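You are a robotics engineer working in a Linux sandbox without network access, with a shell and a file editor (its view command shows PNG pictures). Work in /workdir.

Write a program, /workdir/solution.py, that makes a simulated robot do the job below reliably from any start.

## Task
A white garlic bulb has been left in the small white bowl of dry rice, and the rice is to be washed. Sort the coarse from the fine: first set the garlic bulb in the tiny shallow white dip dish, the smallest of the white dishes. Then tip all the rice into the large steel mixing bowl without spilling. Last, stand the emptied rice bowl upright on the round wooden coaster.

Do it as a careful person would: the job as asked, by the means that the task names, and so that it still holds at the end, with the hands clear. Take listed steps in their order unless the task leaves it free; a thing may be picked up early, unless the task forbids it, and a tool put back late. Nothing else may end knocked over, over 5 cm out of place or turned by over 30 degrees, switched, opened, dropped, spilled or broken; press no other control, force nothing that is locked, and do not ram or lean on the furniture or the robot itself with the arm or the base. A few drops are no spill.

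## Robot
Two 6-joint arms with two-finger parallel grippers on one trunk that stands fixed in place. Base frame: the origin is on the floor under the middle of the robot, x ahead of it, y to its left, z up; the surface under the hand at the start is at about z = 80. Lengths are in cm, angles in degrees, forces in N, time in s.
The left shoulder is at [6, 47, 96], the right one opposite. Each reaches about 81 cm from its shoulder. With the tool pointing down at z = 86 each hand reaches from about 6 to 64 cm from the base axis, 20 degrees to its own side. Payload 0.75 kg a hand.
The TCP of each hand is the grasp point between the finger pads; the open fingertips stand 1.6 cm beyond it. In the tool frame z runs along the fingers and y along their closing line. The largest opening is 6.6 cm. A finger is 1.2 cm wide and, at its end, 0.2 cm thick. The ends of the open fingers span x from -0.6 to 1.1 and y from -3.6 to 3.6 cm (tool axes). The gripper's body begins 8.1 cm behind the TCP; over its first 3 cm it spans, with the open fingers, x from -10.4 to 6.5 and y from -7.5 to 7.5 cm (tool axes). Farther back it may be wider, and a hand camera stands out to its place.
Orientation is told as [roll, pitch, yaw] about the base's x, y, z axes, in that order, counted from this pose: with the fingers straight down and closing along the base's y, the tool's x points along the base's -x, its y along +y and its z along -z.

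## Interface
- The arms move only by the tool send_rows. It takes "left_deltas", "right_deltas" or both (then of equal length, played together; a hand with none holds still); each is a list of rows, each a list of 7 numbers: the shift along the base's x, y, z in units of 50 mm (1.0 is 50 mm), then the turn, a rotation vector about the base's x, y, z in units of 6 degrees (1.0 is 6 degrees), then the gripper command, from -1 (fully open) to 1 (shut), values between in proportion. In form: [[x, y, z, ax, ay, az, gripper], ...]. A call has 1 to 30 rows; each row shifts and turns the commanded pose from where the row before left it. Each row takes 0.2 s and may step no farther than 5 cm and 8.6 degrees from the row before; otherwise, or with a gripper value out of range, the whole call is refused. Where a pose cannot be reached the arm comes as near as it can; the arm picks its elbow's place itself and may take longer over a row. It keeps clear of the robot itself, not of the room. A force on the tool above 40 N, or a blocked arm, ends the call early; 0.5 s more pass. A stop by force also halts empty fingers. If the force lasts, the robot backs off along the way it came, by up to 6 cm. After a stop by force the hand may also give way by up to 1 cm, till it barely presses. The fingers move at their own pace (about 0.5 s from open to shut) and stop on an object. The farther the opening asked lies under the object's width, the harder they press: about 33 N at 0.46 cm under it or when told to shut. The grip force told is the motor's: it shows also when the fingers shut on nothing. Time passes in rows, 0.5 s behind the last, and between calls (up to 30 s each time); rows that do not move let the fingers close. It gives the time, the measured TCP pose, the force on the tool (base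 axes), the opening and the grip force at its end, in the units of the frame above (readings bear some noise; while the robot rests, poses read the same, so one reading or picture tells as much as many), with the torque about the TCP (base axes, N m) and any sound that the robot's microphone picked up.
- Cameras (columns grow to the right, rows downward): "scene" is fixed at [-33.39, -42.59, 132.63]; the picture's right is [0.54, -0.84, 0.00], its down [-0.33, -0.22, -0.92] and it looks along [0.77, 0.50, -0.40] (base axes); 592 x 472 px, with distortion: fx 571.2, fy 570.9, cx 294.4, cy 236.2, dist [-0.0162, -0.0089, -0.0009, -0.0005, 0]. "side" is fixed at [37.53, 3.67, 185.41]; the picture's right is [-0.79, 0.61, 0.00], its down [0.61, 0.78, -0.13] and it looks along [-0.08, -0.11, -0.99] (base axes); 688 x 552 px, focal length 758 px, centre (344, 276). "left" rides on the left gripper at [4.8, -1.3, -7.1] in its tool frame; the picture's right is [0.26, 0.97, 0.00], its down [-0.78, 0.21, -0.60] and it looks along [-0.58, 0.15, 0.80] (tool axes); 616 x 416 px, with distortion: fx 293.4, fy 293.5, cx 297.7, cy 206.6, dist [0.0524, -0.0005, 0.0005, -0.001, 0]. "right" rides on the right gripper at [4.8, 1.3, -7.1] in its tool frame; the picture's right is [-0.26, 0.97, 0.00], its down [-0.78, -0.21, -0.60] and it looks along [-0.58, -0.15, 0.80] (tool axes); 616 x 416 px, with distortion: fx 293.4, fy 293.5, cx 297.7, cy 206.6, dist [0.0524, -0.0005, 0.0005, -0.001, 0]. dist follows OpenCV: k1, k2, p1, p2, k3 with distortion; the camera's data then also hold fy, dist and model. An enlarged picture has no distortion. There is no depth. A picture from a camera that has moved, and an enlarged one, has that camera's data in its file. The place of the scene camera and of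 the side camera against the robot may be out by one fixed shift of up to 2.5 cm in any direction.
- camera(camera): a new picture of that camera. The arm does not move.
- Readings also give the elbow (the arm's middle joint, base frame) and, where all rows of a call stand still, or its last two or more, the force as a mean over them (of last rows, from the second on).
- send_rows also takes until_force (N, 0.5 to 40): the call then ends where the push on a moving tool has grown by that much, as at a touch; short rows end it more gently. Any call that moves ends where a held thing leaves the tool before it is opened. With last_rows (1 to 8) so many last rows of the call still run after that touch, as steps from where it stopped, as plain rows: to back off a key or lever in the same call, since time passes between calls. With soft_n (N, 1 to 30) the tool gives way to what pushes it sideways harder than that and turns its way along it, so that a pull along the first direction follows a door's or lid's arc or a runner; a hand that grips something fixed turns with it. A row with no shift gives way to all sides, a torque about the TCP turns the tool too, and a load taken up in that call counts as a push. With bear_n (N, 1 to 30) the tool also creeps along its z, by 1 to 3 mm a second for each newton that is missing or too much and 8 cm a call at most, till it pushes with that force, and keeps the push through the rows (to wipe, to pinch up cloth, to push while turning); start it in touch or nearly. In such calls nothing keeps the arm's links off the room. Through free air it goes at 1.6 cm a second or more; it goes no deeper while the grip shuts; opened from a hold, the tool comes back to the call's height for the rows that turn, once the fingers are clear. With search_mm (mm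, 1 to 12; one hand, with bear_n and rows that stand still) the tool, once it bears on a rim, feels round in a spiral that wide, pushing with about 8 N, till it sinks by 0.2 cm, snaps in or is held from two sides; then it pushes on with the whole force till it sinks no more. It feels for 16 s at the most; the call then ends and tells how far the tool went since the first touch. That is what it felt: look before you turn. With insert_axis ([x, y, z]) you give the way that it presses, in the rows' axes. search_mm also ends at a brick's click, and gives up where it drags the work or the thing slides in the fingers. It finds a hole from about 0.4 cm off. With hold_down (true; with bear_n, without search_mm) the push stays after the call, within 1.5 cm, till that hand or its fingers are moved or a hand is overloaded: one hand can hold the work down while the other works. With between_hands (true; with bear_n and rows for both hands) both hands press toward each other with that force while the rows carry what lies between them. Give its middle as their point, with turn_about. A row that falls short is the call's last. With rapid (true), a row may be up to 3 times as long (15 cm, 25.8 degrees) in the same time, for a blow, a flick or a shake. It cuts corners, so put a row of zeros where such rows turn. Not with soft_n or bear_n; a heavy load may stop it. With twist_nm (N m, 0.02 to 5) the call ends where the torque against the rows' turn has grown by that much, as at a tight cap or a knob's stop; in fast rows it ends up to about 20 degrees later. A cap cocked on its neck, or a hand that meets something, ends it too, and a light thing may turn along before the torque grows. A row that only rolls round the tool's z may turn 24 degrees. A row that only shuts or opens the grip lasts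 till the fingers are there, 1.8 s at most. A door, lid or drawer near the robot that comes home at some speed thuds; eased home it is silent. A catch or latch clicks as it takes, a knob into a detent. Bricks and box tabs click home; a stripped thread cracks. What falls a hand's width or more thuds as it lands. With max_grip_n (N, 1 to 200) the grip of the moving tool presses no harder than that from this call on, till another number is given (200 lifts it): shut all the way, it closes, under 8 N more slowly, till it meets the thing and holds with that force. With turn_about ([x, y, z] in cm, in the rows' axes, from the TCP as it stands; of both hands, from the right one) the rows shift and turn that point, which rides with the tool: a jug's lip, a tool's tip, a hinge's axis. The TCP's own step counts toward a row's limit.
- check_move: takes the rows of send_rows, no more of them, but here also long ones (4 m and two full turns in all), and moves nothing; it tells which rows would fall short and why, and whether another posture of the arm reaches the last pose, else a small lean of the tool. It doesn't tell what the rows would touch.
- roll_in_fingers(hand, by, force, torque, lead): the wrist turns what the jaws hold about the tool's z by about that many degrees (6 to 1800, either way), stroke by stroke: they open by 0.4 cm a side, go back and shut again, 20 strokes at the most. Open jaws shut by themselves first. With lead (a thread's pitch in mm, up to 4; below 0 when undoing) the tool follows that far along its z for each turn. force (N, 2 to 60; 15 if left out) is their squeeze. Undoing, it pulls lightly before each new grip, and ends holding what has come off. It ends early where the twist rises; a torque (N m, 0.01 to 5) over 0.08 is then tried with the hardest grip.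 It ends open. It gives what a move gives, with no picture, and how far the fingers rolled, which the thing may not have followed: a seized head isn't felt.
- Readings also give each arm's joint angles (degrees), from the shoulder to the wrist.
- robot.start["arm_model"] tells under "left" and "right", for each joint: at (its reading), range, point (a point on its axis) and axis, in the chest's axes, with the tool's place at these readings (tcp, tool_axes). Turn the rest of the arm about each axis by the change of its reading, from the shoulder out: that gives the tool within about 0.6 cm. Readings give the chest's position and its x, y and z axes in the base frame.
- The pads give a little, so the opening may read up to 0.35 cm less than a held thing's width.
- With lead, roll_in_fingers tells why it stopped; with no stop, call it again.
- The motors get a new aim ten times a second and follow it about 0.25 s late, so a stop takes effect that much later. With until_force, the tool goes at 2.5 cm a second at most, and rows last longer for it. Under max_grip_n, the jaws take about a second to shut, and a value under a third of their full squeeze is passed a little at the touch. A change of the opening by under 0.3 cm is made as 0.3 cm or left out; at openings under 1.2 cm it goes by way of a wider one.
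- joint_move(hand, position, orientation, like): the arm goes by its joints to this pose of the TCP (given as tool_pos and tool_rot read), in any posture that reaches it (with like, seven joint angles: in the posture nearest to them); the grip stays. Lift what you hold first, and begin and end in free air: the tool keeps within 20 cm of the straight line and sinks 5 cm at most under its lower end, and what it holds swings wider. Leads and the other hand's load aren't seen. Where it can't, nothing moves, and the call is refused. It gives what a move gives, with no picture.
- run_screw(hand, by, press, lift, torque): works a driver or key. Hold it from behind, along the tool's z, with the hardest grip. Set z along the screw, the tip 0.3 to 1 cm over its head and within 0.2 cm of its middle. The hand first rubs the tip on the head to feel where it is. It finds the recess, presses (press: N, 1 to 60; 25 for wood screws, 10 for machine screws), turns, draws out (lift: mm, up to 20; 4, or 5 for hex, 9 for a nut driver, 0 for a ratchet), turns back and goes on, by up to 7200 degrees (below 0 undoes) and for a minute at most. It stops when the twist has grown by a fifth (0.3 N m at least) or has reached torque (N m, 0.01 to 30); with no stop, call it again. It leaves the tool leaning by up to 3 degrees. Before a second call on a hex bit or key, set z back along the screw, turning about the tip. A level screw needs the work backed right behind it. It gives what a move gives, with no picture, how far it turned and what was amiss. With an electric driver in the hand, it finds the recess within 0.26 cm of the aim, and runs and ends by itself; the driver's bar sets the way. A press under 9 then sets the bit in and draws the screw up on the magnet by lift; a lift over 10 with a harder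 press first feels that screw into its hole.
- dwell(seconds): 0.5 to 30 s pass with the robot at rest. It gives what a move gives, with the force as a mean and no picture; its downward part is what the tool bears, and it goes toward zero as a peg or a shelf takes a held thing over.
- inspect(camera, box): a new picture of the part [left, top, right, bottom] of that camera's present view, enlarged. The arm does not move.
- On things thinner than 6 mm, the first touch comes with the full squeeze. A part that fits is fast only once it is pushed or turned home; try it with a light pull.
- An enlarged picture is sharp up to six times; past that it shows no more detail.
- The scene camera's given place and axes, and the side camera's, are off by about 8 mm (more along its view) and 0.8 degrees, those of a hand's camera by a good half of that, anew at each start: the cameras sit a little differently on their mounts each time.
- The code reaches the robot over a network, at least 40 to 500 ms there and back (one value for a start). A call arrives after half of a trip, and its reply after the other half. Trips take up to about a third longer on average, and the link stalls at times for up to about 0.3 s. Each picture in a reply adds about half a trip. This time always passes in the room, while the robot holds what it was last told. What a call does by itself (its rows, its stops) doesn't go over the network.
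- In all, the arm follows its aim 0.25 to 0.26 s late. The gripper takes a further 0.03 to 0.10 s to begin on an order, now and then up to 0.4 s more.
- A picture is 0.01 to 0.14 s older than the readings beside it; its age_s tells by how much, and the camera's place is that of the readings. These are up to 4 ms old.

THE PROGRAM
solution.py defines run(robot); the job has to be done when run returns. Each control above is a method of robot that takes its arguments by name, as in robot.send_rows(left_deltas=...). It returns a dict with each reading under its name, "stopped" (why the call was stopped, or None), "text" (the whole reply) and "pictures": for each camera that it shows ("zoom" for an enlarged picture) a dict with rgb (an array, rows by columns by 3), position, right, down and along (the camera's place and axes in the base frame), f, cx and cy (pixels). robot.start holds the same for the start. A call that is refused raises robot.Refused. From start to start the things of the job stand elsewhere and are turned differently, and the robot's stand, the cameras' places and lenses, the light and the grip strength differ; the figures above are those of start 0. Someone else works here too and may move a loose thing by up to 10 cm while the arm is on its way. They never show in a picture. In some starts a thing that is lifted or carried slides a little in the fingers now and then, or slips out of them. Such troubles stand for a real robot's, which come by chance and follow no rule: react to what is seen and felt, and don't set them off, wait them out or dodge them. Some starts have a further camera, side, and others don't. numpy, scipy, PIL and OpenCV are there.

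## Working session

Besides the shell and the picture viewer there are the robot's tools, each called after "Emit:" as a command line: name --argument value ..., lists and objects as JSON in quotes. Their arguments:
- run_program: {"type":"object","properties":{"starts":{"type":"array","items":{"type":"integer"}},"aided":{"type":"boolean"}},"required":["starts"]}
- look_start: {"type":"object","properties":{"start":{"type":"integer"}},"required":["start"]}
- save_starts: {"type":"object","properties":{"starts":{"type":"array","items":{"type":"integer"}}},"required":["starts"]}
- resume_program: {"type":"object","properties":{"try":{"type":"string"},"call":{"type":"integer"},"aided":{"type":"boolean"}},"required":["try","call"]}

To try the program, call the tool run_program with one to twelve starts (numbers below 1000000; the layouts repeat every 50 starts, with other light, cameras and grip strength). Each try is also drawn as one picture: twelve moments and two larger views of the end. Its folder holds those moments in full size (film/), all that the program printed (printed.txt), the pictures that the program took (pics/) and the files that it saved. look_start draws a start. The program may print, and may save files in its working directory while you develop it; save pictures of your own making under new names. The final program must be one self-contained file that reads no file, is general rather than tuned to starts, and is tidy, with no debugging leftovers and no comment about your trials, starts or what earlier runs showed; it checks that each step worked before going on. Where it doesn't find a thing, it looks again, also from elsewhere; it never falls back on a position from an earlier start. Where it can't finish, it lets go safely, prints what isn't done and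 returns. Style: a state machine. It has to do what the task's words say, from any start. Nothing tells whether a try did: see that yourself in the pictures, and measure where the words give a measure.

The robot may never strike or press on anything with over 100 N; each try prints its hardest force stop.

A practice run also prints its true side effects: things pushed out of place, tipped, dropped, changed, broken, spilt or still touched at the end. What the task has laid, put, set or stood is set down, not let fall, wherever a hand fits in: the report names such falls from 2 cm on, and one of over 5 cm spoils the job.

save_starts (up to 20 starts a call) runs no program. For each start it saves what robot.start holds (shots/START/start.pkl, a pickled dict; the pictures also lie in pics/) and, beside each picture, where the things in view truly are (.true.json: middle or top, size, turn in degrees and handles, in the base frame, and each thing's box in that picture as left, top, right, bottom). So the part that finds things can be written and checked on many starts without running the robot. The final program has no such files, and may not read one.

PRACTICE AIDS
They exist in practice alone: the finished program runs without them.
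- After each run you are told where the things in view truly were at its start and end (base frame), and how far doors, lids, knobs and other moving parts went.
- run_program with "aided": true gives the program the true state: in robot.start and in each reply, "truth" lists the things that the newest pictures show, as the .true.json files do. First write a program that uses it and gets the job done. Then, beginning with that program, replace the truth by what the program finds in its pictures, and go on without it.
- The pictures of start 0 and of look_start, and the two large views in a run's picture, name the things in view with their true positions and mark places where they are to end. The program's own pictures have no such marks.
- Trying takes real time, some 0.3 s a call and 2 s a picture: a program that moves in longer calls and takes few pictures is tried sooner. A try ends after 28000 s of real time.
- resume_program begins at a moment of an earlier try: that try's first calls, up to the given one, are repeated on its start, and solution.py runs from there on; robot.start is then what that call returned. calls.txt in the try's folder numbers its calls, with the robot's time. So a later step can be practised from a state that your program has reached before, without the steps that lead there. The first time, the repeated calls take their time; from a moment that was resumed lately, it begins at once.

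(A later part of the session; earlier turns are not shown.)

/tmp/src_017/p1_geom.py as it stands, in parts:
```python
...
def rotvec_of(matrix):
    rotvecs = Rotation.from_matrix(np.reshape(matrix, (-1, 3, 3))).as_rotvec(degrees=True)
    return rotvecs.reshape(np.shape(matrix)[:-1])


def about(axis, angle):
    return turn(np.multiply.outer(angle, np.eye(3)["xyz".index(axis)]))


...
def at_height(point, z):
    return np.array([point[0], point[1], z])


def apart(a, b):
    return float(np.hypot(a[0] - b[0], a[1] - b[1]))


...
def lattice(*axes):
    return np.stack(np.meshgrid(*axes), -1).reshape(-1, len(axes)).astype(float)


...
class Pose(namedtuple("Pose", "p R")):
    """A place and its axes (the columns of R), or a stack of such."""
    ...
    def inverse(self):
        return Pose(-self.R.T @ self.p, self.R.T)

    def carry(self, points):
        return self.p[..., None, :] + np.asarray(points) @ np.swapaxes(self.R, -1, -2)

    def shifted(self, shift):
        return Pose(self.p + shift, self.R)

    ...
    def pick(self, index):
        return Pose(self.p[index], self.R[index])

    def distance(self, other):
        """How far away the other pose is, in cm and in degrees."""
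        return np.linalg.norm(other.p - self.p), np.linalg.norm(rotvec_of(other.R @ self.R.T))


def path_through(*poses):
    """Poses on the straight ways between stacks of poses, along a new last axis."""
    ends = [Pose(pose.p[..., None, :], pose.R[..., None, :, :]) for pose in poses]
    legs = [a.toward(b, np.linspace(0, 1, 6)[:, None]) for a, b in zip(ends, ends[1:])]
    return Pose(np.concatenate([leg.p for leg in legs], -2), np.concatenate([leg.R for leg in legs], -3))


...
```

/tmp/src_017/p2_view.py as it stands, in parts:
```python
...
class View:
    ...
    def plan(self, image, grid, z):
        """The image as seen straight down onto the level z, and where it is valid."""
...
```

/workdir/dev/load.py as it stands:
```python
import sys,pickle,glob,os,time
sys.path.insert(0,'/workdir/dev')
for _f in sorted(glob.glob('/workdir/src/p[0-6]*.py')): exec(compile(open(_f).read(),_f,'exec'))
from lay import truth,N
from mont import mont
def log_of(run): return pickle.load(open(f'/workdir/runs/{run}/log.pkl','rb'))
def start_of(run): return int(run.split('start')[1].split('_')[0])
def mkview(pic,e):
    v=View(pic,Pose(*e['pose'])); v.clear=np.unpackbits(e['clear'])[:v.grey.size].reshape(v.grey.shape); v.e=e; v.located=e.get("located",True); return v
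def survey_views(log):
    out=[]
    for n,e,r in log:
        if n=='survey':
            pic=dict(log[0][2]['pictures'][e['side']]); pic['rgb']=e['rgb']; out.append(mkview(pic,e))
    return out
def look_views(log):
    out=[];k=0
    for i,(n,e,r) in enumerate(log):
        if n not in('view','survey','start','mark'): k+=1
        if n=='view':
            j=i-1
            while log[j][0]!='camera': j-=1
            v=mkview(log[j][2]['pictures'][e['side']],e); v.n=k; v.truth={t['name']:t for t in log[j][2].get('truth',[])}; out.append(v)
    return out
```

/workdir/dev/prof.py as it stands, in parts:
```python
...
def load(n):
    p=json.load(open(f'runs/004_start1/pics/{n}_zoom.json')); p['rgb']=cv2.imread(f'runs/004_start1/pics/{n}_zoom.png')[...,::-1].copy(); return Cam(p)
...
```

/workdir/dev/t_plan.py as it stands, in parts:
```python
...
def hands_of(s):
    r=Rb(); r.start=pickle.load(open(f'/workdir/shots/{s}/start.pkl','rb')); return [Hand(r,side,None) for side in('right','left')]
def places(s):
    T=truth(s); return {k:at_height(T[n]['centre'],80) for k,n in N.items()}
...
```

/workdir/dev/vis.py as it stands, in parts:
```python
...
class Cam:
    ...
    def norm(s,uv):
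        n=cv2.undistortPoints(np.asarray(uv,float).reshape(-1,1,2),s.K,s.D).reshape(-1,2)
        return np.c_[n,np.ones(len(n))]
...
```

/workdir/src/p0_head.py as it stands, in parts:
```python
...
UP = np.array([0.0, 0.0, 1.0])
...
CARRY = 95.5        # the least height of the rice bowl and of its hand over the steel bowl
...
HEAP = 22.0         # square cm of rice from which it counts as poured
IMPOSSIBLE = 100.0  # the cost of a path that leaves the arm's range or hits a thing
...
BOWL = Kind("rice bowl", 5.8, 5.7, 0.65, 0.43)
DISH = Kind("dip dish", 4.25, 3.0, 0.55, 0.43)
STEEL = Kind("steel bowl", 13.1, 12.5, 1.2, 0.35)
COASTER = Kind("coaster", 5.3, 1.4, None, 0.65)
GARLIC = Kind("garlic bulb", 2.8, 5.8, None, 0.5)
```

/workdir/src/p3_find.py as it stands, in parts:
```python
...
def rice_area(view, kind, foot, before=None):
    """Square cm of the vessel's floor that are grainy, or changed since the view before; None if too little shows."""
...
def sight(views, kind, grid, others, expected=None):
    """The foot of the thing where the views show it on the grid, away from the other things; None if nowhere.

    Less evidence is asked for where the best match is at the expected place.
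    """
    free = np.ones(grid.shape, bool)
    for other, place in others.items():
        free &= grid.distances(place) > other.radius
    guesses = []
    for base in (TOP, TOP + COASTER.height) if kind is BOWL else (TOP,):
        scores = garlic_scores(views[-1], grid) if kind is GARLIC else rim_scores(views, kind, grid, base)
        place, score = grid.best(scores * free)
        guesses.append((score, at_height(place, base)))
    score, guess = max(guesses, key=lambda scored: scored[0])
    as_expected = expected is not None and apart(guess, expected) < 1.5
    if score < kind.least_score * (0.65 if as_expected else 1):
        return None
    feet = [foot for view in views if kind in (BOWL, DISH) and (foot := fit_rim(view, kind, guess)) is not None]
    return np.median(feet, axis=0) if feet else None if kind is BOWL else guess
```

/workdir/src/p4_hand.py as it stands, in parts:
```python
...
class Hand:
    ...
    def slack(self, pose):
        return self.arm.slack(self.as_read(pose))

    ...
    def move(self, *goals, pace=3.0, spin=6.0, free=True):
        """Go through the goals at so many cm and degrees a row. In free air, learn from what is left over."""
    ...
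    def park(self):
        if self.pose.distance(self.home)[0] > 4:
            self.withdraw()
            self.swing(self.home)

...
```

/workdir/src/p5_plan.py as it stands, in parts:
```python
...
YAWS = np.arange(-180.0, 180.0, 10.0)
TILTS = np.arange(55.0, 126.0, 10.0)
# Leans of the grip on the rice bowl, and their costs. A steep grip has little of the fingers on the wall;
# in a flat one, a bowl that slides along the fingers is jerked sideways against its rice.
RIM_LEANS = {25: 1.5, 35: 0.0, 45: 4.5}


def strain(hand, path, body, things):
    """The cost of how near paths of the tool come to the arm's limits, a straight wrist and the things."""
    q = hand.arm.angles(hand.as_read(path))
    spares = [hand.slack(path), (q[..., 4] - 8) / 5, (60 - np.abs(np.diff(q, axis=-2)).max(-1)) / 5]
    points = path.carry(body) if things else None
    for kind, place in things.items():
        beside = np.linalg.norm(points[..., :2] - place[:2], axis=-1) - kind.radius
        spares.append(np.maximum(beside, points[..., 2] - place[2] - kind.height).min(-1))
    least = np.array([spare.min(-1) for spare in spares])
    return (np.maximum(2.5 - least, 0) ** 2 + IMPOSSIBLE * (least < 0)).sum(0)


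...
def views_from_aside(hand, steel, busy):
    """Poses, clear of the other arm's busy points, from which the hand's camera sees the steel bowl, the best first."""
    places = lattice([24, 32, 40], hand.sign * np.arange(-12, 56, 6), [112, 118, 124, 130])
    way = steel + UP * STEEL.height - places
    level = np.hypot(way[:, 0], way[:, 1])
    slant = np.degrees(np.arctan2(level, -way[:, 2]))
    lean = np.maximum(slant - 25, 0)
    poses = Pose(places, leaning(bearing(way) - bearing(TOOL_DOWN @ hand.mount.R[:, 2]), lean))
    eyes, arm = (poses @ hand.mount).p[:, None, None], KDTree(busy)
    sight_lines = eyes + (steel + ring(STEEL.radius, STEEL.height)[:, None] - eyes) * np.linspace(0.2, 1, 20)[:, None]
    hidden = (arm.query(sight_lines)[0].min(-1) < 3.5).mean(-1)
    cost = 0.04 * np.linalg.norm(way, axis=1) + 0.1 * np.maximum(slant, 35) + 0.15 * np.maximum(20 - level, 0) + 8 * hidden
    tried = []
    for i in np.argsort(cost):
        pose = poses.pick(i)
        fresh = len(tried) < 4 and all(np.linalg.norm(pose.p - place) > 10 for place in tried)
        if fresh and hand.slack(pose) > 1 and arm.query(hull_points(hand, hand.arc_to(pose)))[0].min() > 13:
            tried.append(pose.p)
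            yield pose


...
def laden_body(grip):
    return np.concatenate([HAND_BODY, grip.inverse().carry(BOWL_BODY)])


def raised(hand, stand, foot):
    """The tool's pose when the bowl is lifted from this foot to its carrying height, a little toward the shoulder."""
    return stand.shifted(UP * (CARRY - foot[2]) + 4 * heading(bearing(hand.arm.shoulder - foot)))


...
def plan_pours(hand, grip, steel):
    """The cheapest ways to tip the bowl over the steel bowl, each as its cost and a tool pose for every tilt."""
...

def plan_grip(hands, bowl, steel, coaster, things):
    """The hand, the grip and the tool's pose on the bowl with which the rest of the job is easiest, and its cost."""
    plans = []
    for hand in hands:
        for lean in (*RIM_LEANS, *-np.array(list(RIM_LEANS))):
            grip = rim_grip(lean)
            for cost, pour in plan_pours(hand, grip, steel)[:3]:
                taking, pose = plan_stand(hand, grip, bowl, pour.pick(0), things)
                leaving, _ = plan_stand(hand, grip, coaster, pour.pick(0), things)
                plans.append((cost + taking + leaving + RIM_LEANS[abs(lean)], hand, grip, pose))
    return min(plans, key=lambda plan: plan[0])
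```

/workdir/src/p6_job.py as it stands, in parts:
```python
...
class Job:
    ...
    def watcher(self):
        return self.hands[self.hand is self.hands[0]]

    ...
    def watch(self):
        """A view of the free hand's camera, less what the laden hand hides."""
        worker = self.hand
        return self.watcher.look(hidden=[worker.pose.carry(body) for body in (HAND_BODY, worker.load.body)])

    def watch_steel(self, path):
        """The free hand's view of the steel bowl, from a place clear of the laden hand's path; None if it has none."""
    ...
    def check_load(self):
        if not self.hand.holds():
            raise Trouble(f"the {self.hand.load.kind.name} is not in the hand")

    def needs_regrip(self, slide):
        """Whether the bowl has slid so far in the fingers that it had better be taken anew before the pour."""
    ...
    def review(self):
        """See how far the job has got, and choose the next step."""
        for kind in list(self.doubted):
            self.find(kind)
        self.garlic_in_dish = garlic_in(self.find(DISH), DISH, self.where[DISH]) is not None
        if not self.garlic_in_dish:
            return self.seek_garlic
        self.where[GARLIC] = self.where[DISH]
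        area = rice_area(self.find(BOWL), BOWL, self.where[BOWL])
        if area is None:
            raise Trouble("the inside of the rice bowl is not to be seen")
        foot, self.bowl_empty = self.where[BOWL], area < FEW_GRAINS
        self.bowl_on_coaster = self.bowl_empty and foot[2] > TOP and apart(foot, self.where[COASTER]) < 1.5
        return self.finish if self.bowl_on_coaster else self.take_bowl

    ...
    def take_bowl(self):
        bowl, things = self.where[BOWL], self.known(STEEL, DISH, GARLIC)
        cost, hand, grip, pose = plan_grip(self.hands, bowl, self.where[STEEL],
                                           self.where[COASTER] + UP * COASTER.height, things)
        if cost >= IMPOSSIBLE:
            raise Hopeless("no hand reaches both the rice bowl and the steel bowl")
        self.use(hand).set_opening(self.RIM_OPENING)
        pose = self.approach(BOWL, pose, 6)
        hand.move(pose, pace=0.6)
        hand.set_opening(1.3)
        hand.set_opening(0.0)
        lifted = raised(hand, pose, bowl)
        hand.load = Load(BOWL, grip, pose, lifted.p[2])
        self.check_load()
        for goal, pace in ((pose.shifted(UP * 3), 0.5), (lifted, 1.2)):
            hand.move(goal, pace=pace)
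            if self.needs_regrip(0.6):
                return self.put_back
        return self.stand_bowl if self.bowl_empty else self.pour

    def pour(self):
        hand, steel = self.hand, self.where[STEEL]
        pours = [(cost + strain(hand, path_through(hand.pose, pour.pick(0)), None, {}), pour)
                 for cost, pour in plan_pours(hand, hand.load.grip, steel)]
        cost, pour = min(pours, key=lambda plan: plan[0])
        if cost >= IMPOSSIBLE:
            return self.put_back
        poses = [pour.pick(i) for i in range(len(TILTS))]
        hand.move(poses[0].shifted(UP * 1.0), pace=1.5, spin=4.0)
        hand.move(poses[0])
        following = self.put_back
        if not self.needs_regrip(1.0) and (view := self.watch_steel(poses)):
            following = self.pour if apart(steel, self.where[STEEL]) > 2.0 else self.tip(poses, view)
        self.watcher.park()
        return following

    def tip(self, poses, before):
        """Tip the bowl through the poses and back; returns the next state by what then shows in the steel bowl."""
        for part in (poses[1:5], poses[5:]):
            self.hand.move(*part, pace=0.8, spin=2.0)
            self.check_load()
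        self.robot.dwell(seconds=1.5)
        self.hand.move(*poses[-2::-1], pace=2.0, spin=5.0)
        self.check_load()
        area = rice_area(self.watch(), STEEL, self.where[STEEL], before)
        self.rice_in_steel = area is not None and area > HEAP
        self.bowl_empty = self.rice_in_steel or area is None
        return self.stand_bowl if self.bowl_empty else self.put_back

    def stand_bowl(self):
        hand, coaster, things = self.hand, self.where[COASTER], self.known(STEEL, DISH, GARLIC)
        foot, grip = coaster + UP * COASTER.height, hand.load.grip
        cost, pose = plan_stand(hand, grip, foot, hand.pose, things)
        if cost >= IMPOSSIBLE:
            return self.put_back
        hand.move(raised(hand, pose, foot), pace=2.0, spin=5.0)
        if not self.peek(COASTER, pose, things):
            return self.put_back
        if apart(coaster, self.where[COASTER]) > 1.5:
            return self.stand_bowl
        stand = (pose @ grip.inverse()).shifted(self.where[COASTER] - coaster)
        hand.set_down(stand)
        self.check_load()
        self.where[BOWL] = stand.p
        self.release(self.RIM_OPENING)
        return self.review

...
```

View /tmp/m.png

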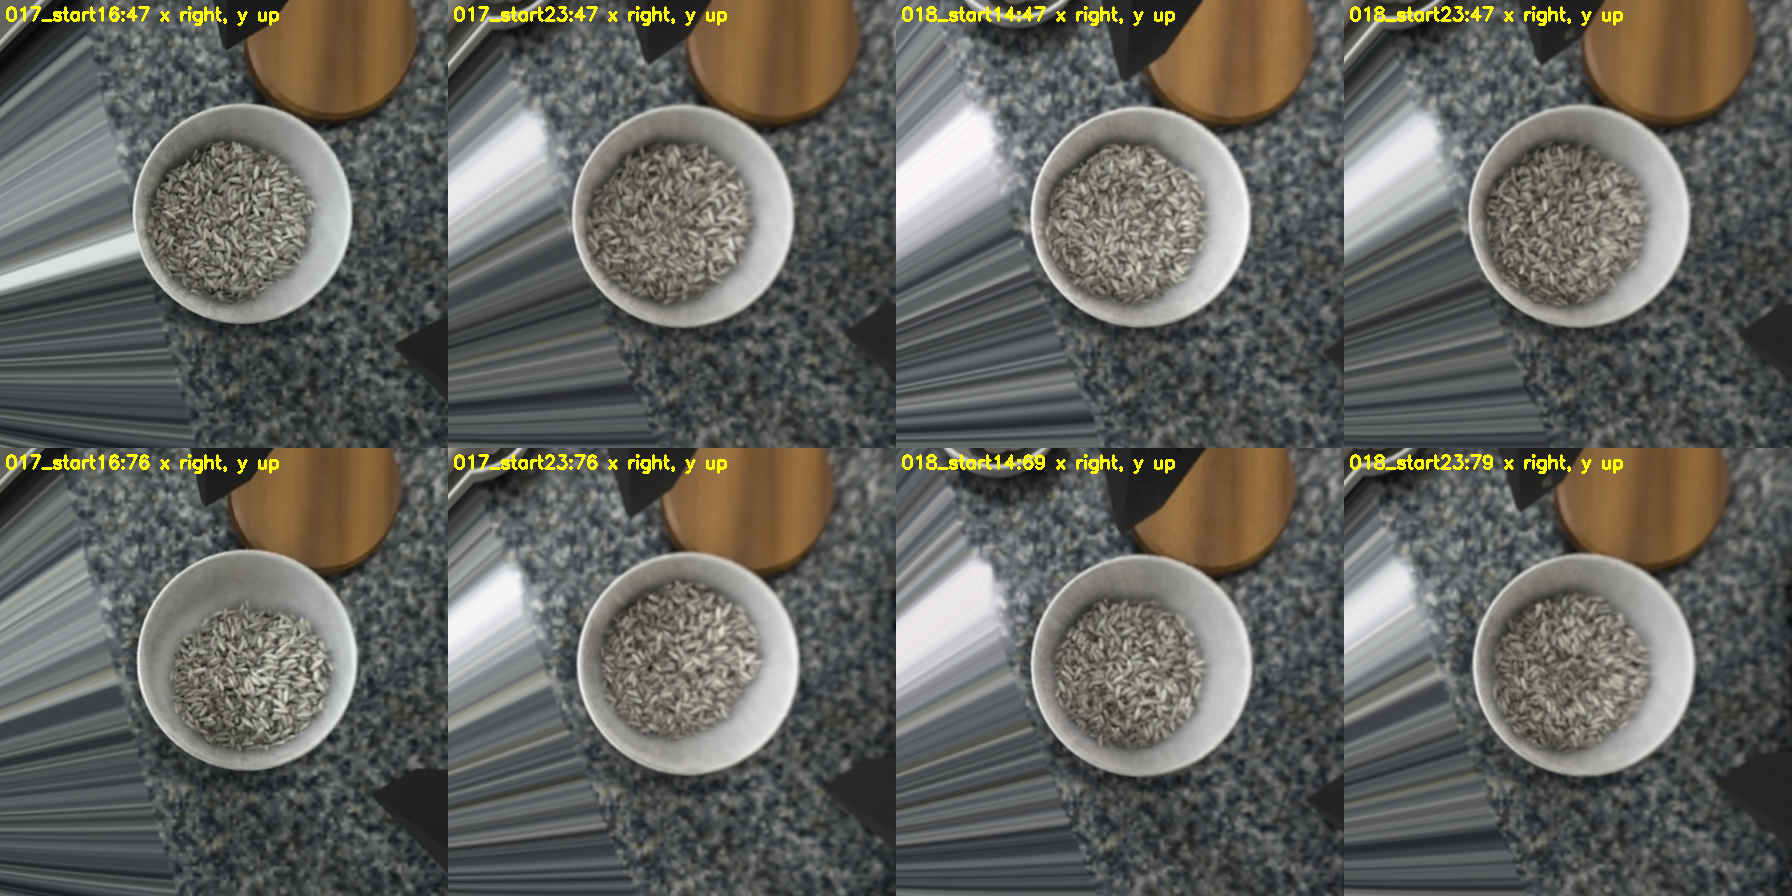

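```bash
cd /workdir; for r in 017 018 019; do awk '/STATE take_bowl/{p=1} p' runs/${r}_start39/notes.txt | grep -E "#(5[89]|6[0-3]) " | cut -c1-140; done; cd dev; cat t_v.py; python3 t_v.py 019_start39 60 62 66 76 
```

```text
  #58 119.50 r 3 [33.9, -16.6, 84.53] [-11.2, -43.0, 97.1] F [-7.7, -5.9, 3.9] w 0.52 33.30 
  #59 122.30 r 11 [33.8, -16.5, 87.73] [-11.3, -43.2, 97.0] F [0.4, 1.0, -11.9] w 0.50 32.70 
  #60 look r True tool [ 34.72 -16.54  88.12] shift [ 0.92 -0.04  0.39] tilt [ 0.84 -3.58  0.8 ]
  #61 126.50 r 15 [30.77, -18.79, 100.81] [-12.1, -45.1, 98.6] F [1.0, 2.8, -9.3] w 0.41 32.40 
  #62 look r True tool [ 31.51 -18.49 101.45] shift [0.74 0.3  0.64] tilt [ 2.02 -3.53  1.44]
  #63 129.10 r 7 [33.78, -16.27, 99.55] [-14.5, -36.3, 98.2] F [-9.4, -9.0, -4.0] w 0.41 32.70 
  #58 118.30 r 3 [34.1, -17.84, 84.65] [-10.8, -33.1, 104.5] F [-7.9, -5.7, 2.8] w 0.27 32.60 
  #59 121.10 r 11 [34.06, -17.76, 87.76] [-10.9, -33.1, 104.9] F [-0.3, -1.3, -12.9] w 0.28 33.20  err [0.1 0.1 0.1] 0.6 sag [ 0.6 -0.   0.5
  #60 look r True tool [ 34.77 -17.48  88.2 ] shift [0.71 0.28 0.44] tilt [ 1.87 -2.99  1.52]
  #61 125.40 r 15 [31.2, -20.53, 100.39] [-10.5, -33.3, 104.5] F [0.9, 1.4, -11.5] w 0.25 33.00  err [ 0.2 -0.1  0.2] 0.1 sag [0.5 0.1 0.3]
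  #62 look r True tool [ 31.66 -20.01 100.95] shift [0.46 0.52 0.56] tilt [ 2.71 -2.8   2.47]
  #63 127.90 r 7 [31.09, -20.46, 101.39] [-15.3, -23.1, 104.5] F [1.3, -0.2, -8.3] w 0.25 33.10  err [-0.   0.1  0.1] 0.4 sag [0.4 0.  0.3]
  #58 115.40 r 3 [34.14, -16.81, 84.83] [-11.3, -23.4, 92.3] F [-5.1, -6.8, 3.5] w 0.38 32.80 
  #59 118.00 r 10 [34.14, -16.75, 87.75] [-10.9, -23.0, 92.4] F [-0.4, 0.4, -12.1] w 0.39 33.00  err [-0.1  0.1 -0. ] 0.5 sag [ 0.6 -0.3  0.
  #60 look r True tool [ 34.64 -16.4   88.12] shift [0.5  0.35 0.37] tilt [ 1.57 -1.84  2.46]
  #61 122.30 r 16 [31.37, -19.48, 100.74] [-11.3, -23.0, 92.1] F [4.3, 2.1, -8.9] w 0.39 32.90  err [ 0.2 -0.   0.4] 0.3 sag [ 0.4 -0.1  0.3
  #62 look r True tool [ 31.59 -18.91 101.15] shift [0.22 0.57 0.41] tilt [ 1.96 -1.47  3.49]
  #63 129.70 r 30 [28.55, 20.55, 103.28] [49.8, -50.2, 28.4] F [-7.7, -16.2, -1.5] w 0.38 32.70 
from load import *
run=sys.argv[1]; V=look_views(log_of(run)); want=[int(a) for a in sys.argv[2:]]
ims=[];lab=[]
for v in V:
    if v.n in want:
        im=v.rgb[...,::-1].astype(np.uint8).copy(); cs,_=cv2.findContours(1-v.clear,cv2.RETR_LIST,cv2.CHAIN_APPROX_NONE); cv2.drawContours(im,cs,-1,(0,0,255),1)
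        ims.append(im); lab.append(f"{v.n} {v.e['side'][0]} {v.located}")
mont(ims,'/tmp/m.png',3,0.7,lab)
```

View /tmp/m.png

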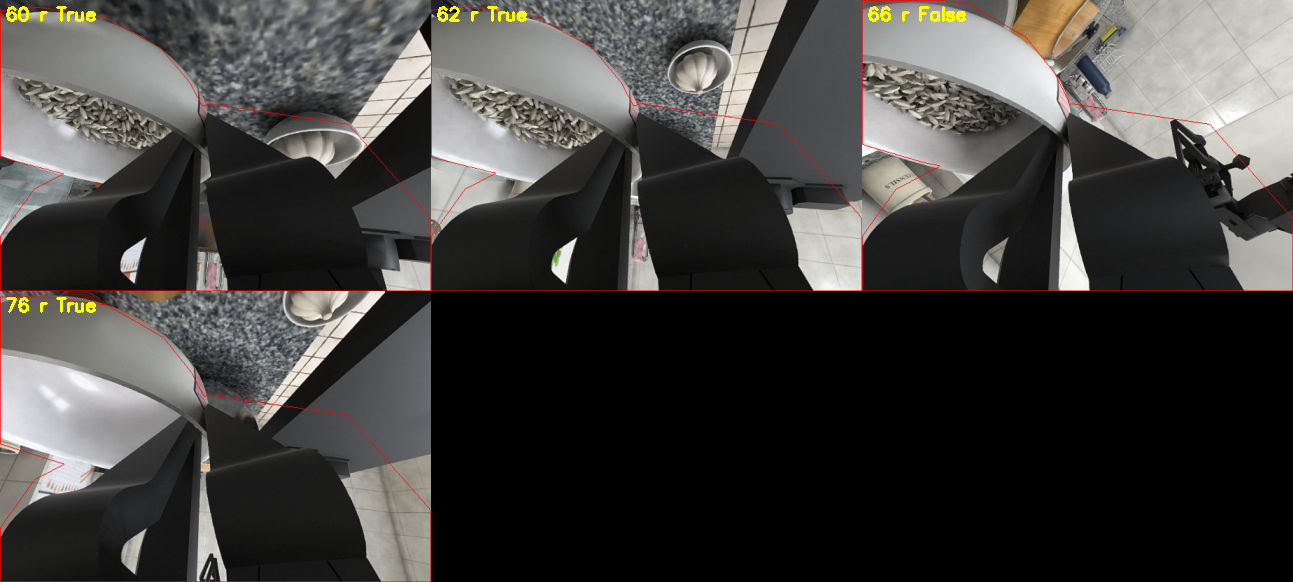

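```bash
cd /workdir/dev; cat t_plan.py; cat t_lean.py; cat lay.py | head -30
```

```text
from load import *
class Rb: pass
def hands_of(s):
    r=Rb(); r.start=pickle.load(open(f'/workdir/shots/{s}/start.pkl','rb')); return [Hand(r,side,None) for side in('right','left')]
def places(s):
    T=truth(s); return {k:at_height(T[n]['centre'],80) for k,n in N.items()}
if __name__=='__main__':
  for s in map(int,sys.argv[1:]):
    H=hands_of(s); P=places(s); t=time.time()
    things={STEEL:P['steel'],DISH:P['dish'],GARLIC:P['dish']}
    c,h,G,pose=plan_grip(H,P['bowl'],P['steel'],P['coaster']+UP*1.4,things)
    pc,pour=plan_pours(h,G,P['steel'])[0]
    bowls=pour@G.inverse(); up=bowls.R[5][:,2]; lam=bearing(-bowls.R[5].T@UP); lip=bowls.carry([5.8*heading(lam)+5.7*UP])[:,0]
    lean=np.degrees(np.arcsin(G.R[1,2]))
    c1,_=plan_stand(h,G,P['bowl'],pour.pick(0),things); c2,p2=plan_stand(h,G,P['coaster']+UP*1.4,pour.pick(0),things)
    g=[]
    for hh in H[:1]:
        a,pa=plan_pinch(hh,P['bowl']+UP*3.1,{STEEL:P['steel']}); b,pb=plan_pinch(hh,P['dish']+UP*2.65,{STEEL:P['steel'],BOWL:P['bowl']})
        g.append(f"garlic {a:.1f} l{np.degrees(np.arccos(-pa.R[2,2])):.0f} {b:.1f} l{np.degrees(np.arccos(-pb.R[2,2])):.0f} y{bearing(-pb.R[:,0]):.0f}")
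    print(s,h.side[0],f"c{c:.1f} lean{lean:.0f} pour{pc:.1f} way{bearing(up):.0f} lam{lam%360:.0f} off{apart(lip[5],P['steel']):.1f} z{lip[-3][2]:.0f},{lip[-1][2]:.0f} sl{h.slack(pour).min():.1f} take{c1:.1f} az{bearing(pose.p-P['bowl']):.0f} leave{c2:.1f} az{bearing(p2.p-P['coaster']):.0f}",*g,f'{time.time()-t:.1f}s')
from t_plan import *
for s in map(int,sys.argv[1:]):
    H=hands_of(s); P=places(s); things={STEEL:P['steel'],DISH:P['dish'],GARLIC:P['dish']}; out=[]
    for h in H:
        for L in (15,25,35,45):
            best=(999,)
            for lean in (L,-L):
                G=rim_grip(lean)
                for c,pour in plan_pours(h,G,P['steel'])[:3]:
                    a,_=plan_stand(h,G,P['bowl'],pour.pick(0),things); b,_=plan_stand(h,G,P['coaster']+UP*1.4,pour.pick(0),things)
                    best=min(best,(c+a+b,c,lean))
            out.append(f"{best[0]:5.1f}" if best[0]<100 else '    -')
        out.append('|')
    print(f"{s:2d} steel {P['steel'][:2].round(0)} bowl {P['bowl'][:2].round(0)}",*out)
import json,glob,numpy as np
def truth(s):
    T={}
    for f in glob.glob(f'/workdir/shots/{s}/pics/*.true.json'):
        for t in json.load(open(f))['things']: T[t['name']]=t
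    return T
N=dict(bowl='small rice bowl',dish='dip dish',steel='steel mixing bowl',coaster='round wooden coaster',garlic='garlic bulb')
if __name__=='__main__':
  for s in range(50):
    T=truth(s); R=np.array([6,-47]);L=np.array([6,47])
    print(s,*[f"{k[0]}({T[n]['centre'][0]:.0f},{T[n]['centre'][1]:.0f}) R{np.hypot(*(T[n]['centre'][:2]-R)):.0f}/L{np.hypot(*(T[n]['centre'][:2]-L)):.0f}" if n in T else k+'?' for k,n in N.items() if k!='garlic'],T[N['garlic']]['foot_top_z'],T[N['garlic']]['yaw'])
```

```bash
cd /workdir; python3 - <<'E'
s=open('src/p5_plan.py').read()
s=s.replace('''def plan_grip(''','''def plan_level(hand, grip, start, tipped):
    """The cheapest tool pose on the way to the tipped one up to which the bowl can be kept level, and its cost."""
    first, last = (at_height((pose @ grip.inverse()).carry([UP * 3])[0], CARRY) for pose in (start, tipped))
    yaw, short = lattice(YAWS, [0, 0.1, 0.2, 0.3, 0.5, 1]).T
    poses = Pose(last + np.outer(short, first - last), about("z", yaw)) @ grip
    cost = strain(hand, path_through(start, poses, tipped), None, {}) + 0.4 * short * apart(first, last)
    cost += 0.02 * sum(np.linalg.norm(rotvec_of(poses.R @ end.R.T), axis=-1) for end in (start, tipped))
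    return cost.min(), poses.pick(cost.argmin())


def plan_grip(''')
open('src/p5_plan.py','w').write(s)
E
cd dev; cat > t_lv.py <<'E'
from t_plan import *
from multiprocessing import Pool
def one(s):
    H=hands_of(s); P=places(s); things={STEEL:P['steel'],DISH:P['dish'],GARLIC:P['dish']}
    c,h,G,pose=plan_grip(H,P['bowl'],P['steel'],P['coaster']+UP*1.4,things); st=raised(h,pose,P['bowl'])
    cl,pc,W,pour=min(((c+(r:=plan_level(h,G,st,p.pick(0)))[0],c,r[1],p) for c,p in plan_pours(h,G,P['steel'])),key=lambda x:x[0])
    path=path_through(st,W,pour.pick(0)); low=path.carry(laden_body(G))[...,2].min()
    return f"{s:2d} {h.side[0]} lean{np.degrees(np.arcsin(G.R[1,2])):.0f} c{c:.1f} pour{pc:.1f} level{cl-pc:.1f} off{apart((W@G.inverse()).p,P['steel']):.0f} turn{st.distance(W)[1]:.0f},{W.distance(pour.pick(0))[1]:.0f} slack{h.slack(path).min():.1f} low{low:.1f}"
with Pool(2) as p: R=p.map(one,range(50))
for a,b in zip(R[:25],R[25:]): print(a.ljust(78),b)
E
python3 t_lv.py
```

```text
 0 r lean-35 c0.6 pour0.4 level2.0 off7 turn20,62 slack1.9 low94.9             25 r lean-35 c0.6 pour0.5 level2.0 off7 turn10,56 slack1.7 low94.9
 1 r lean-35 c1.8 pour1.4 level3.2 off7 turn0,58 slack1.9 low94.9              26 r lean-35 c13.2 pour8.3 level8.8 off13 turn0,56 slack1.0 low95.0
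 2 r lean-35 c1.2 pour1.4 level2.5 off8 turn10,58 slack1.4 low94.9             27 r lean-35 c2.9 pour2.1 level5.0 off9 turn0,56 slack1.8 low94.9
 3 r lean-35 c0.3 pour0.0 level1.1 off7 turn0,56 slack2.8 low94.8              28 r lean-35 c0.3 pour0.1 level2.0 off7 turn40,58 slack2.2 low94.8
 4 r lean35 c2.6 pour2.6 level4.4 off11 turn40,58 slack1.6 low95.0             29 r lean-35 c3.0 pour2.6 level5.2 off9 turn0,56 slack2.0 low95.0
 5 r lean-35 c2.4 pour1.7 level3.4 off7 turn10,58 slack1.8 low95.0             30 r lean-35 c0.6 pour0.4 level2.0 off7 turn20,62 slack1.9 low94.9
 6 l lean-45 c14.7 pour0.0 level3.4 off7 turn0,55 slack1.0 low94.8             31 r lean-35 c0.5 pour0.4 level2.1 off7 turn20,58 slack1.8 low94.9
 7 r lean-35 c2.9 pour2.1 level5.0 off9 turn0,56 slack1.8 low94.9              32 r lean-35 c2.9 pour2.3 level4.8 off7 turn10,58 slack1.2 low95.0
 8 r lean-35 c1.8 pour1.4 level3.2 off7 turn0,58 slack1.9 low94.9              33 r lean-35 c0.6 pour0.4 level2.0 off7 turn20,62 slack1.9 low94.9
 9 r lean35 c7.3 pour5.9 level6.3 off14 turn20,62 slack1.1 low95.1             34 r lean-35 c1.1 pour1.1 level2.9 off7 turn0,58 slack2.3 low94.9
10 r lean-35 c0.6 pour0.4 level2.0 off7 turn20,62 slack1.9 low94.9             35 r lean-35 c2.9 pour2.4 level5.0 off7 turn10,58 slack1.2 low95.0
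11 r lean-35 c2.2 pour1.9 level4.2 off7 turn10,58 slack1.4 low95.0             36 r lean-35 c0.3 pour0.1 level2.1 off7 turn40,56 slack2.1 low94.8
12 r lean-35 c2.8 pour2.3 level4.6 off7 turn10,58 slack1.3 low95.0             37 r lean-35 c2.9 pour2.1 level5.0 off9 turn0,56 slack1.8 low94.9
13 r lean-35 c1.2 pour1.4 level2.6 off8 turn10,58 slack1.4 low94.9             38 r lean-35 c0.6 pour0.5 level1.9 off7 turn10,56 slack1.7 low94.9
14 r lean-35 c4.1 pour3.9 level4.1 off9 turn10,58 slack1.5 low95.0             39 r lean-35 c5.0 pour3.8 level4.9 off10 turn0,58 slack1.8 low95.0
15 r lean-35 c0.6 pour0.5 level2.1 off7 turn10,58 slack1.7 low94.9             40 r lean-35 c1.8 pour1.4 level3.2 off7 turn0,58 slack1.9 low94.9
16 r lean-35 c0.4 pour0.2 level1.3 off7 turn0,56 slack2.1 low94.8              41 r lean-35 c1.9 pour1.8 level3.7 off7 turn10,58 slack1.8 low95.0
17 r lean-35 c3.2 pour2.9 level4.8 off9 turn0,55 slack1.9 low94.9              42 r lean-35 c1.1 pour1.1 level2.9 off7 turn0,58 slack2.2 low94.9
18 r lean-35 c1.8 pour1.4 level3.2 off7 turn0,58 slack1.9 low94.9              43 r lean-35 c0.8 pour0.8 level2.6 off7 turn20,58 slack1.5 low94.9
19 r lean-35 c5.0 pour3.8 level4.9 off10 turn0,58 slack1.8 low95.0             44 r lean-35 c5.0 pour3.8 level4.9 off10 turn0,58 slack1.8 low95.0
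20 r lean-35 c0.9 pour0.7 level2.2 off7 turn10,56 slack1.5 low94.9             45 l lean35 c0.3 pour0.0 level1.2 off7 turn0,62 slack2.6 low94.8
21 r lean35 c2.8 pour2.7 level4.6 off11 turn40,58 slack1.5 low95.0             46 l lean35 c0.9 pour0.0 level1.3 off7 turn0,67 slack2.5 low94.9
22 r lean-35 c1.8 pour1.4 level3.2 off7 turn0,58 slack1.9 low94.9              47 r lean-35 c0.4 pour0.2 level1.4 off7 turn10,58 slack2.3 low94.9
23 r lean-35 c4.9 pour4.4 level5.0 off11 turn0,56 slack2.1 low95.0             48 r lean-35 c0.4 pour0.2 level1.3 off7 turn0,58 slack2.2 low94.9
24 r lean-35 c1.8 pour1.4 level3.2 off7 turn0,58 slack1.9 low94.9              49 r lean35 c1.5 pour1.2 level3.2 off10 turn0,62 slack1.9 low94.9
```

```bash
cd /workdir; python3 - <<'E'
import re
s=open('src/p5_plan.py').read()
a=s.index('# Leans of the grip'); b=s.index('def strain')
s=s[:a]+'''# Leans of the grip on the rice bowl, and their costs. A steep grip has little of the fingers on the wall;
# in a flat one the bowl can turn between the pads.
RIM_LEANS = {-45: 4.5, -35: 0.0, -25: 1.5, 25: 1.5, 35: 0.0, 45: 4.5}


'''+s[b:]
s=s.replace("for lean in (*RIM_LEANS, *-np.array(list(RIM_LEANS))):","for lean, dislike in RIM_LEANS.items():").replace("RIM_LEANS[abs(lean)]","dislike")
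s=s.replace('''    cost = 0.04 * np.linalg.norm(way, axis=1) + 0.1 * np.maximum(slant, 35) + 0.15 * np.maximum(20 - level, 0) + 8 * hidden
''','''    cost = 8 * hidden + 0.04 * np.linalg.norm(way, axis=1)
    cost += 0.1 * np.maximum(slant, 35) + 0.15 * np.maximum(20 - level, 0)
''')
open('src/p5_plan.py','w').write(s)

s=open('src/p6_job.py').read()
a=s.index('    def pour(self):'); b=s.index('    def stand_bowl')
s=s[:a]+'''    def pour(self):
        """Carry the bowl level to the steel bowl, and tip it once the free hand has seen that one under it."""
        hand, steel, plans = self.hand, self.where[STEEL], []
        for tipping, poses in plan_pours(hand, hand.load.grip, steel):
            carrying, level = plan_level(hand, hand.load.grip, hand.pose, poses.pick(0))
            plans.append((carrying + tipping, [level, *map(poses.pick, range(len(TILTS)))]))
        cost, poses = min(plans, key=lambda plan: plan[0])
        if cost >= IMPOSSIBLE:
            return self.put_back
        hand.move(poses[0], pace=2.5, spin=5.0)
        following = self.put_back
        if not self.needs_regrip(1.0) and (view := self.watch_steel(poses)):
            following = self.pour if apart(steel, self.where[STEEL]) > 2.0 else self.tip(poses, view)
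        self.watcher.park()
        return following

    def tip(self, poses, before):
        """Tip the bowl through the poses and back; returns the next state by what then shows in the steel bowl."""
        hand = self.hand
        hand.move(poses[1].shifted(UP * 1.0), pace=1.5, spin=4.0)
        for part in (poses[1:3], poses[3:6], poses[6:]):
            self.check_load()
            hand.move(*part, pace=0.8, spin=2.0)
        self.robot.dwell(seconds=1.5)
        hand.move(*poses[-2::-1], pace=2.0, spin=6.0)
        self.check_load()
        area = rice_area(self.watch(), STEEL, self.where[STEEL], before)
        self.rice_in_steel = area is not None and area > HEAP
        self.bowl_empty = self.rice_in_steel or area is None
        return self.stand_bowl if self.bowl_empty else self.put_back

'''+s[b:]
s=s.replace("((pose.shifted(UP * 3), 0.5), (lifted, 1.2))","((pose.shifted(UP * 3), 0.7), (lifted, 1.7))")
s=s.replace("apart(foot, self.where[COASTER]) < 1.5","apart(foot, self.where[COASTER]) < 1.8")
open('src/p6_job.py','w').write(s)

s=open('src/p3_find.py').read()
s=s.replace('''    return np.median(feet, axis=0) if feet else None if kind is BOWL else guess
''','''    if feet:
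        return np.median(feet, axis=0)
    return None if kind is BOWL else guess
''')
open('src/p3_find.py','w').write(s)
E
dev/build.sh; awk 'length>120{print FILENAME": "FNR}' src/*.py
```

```text
(no output)
```

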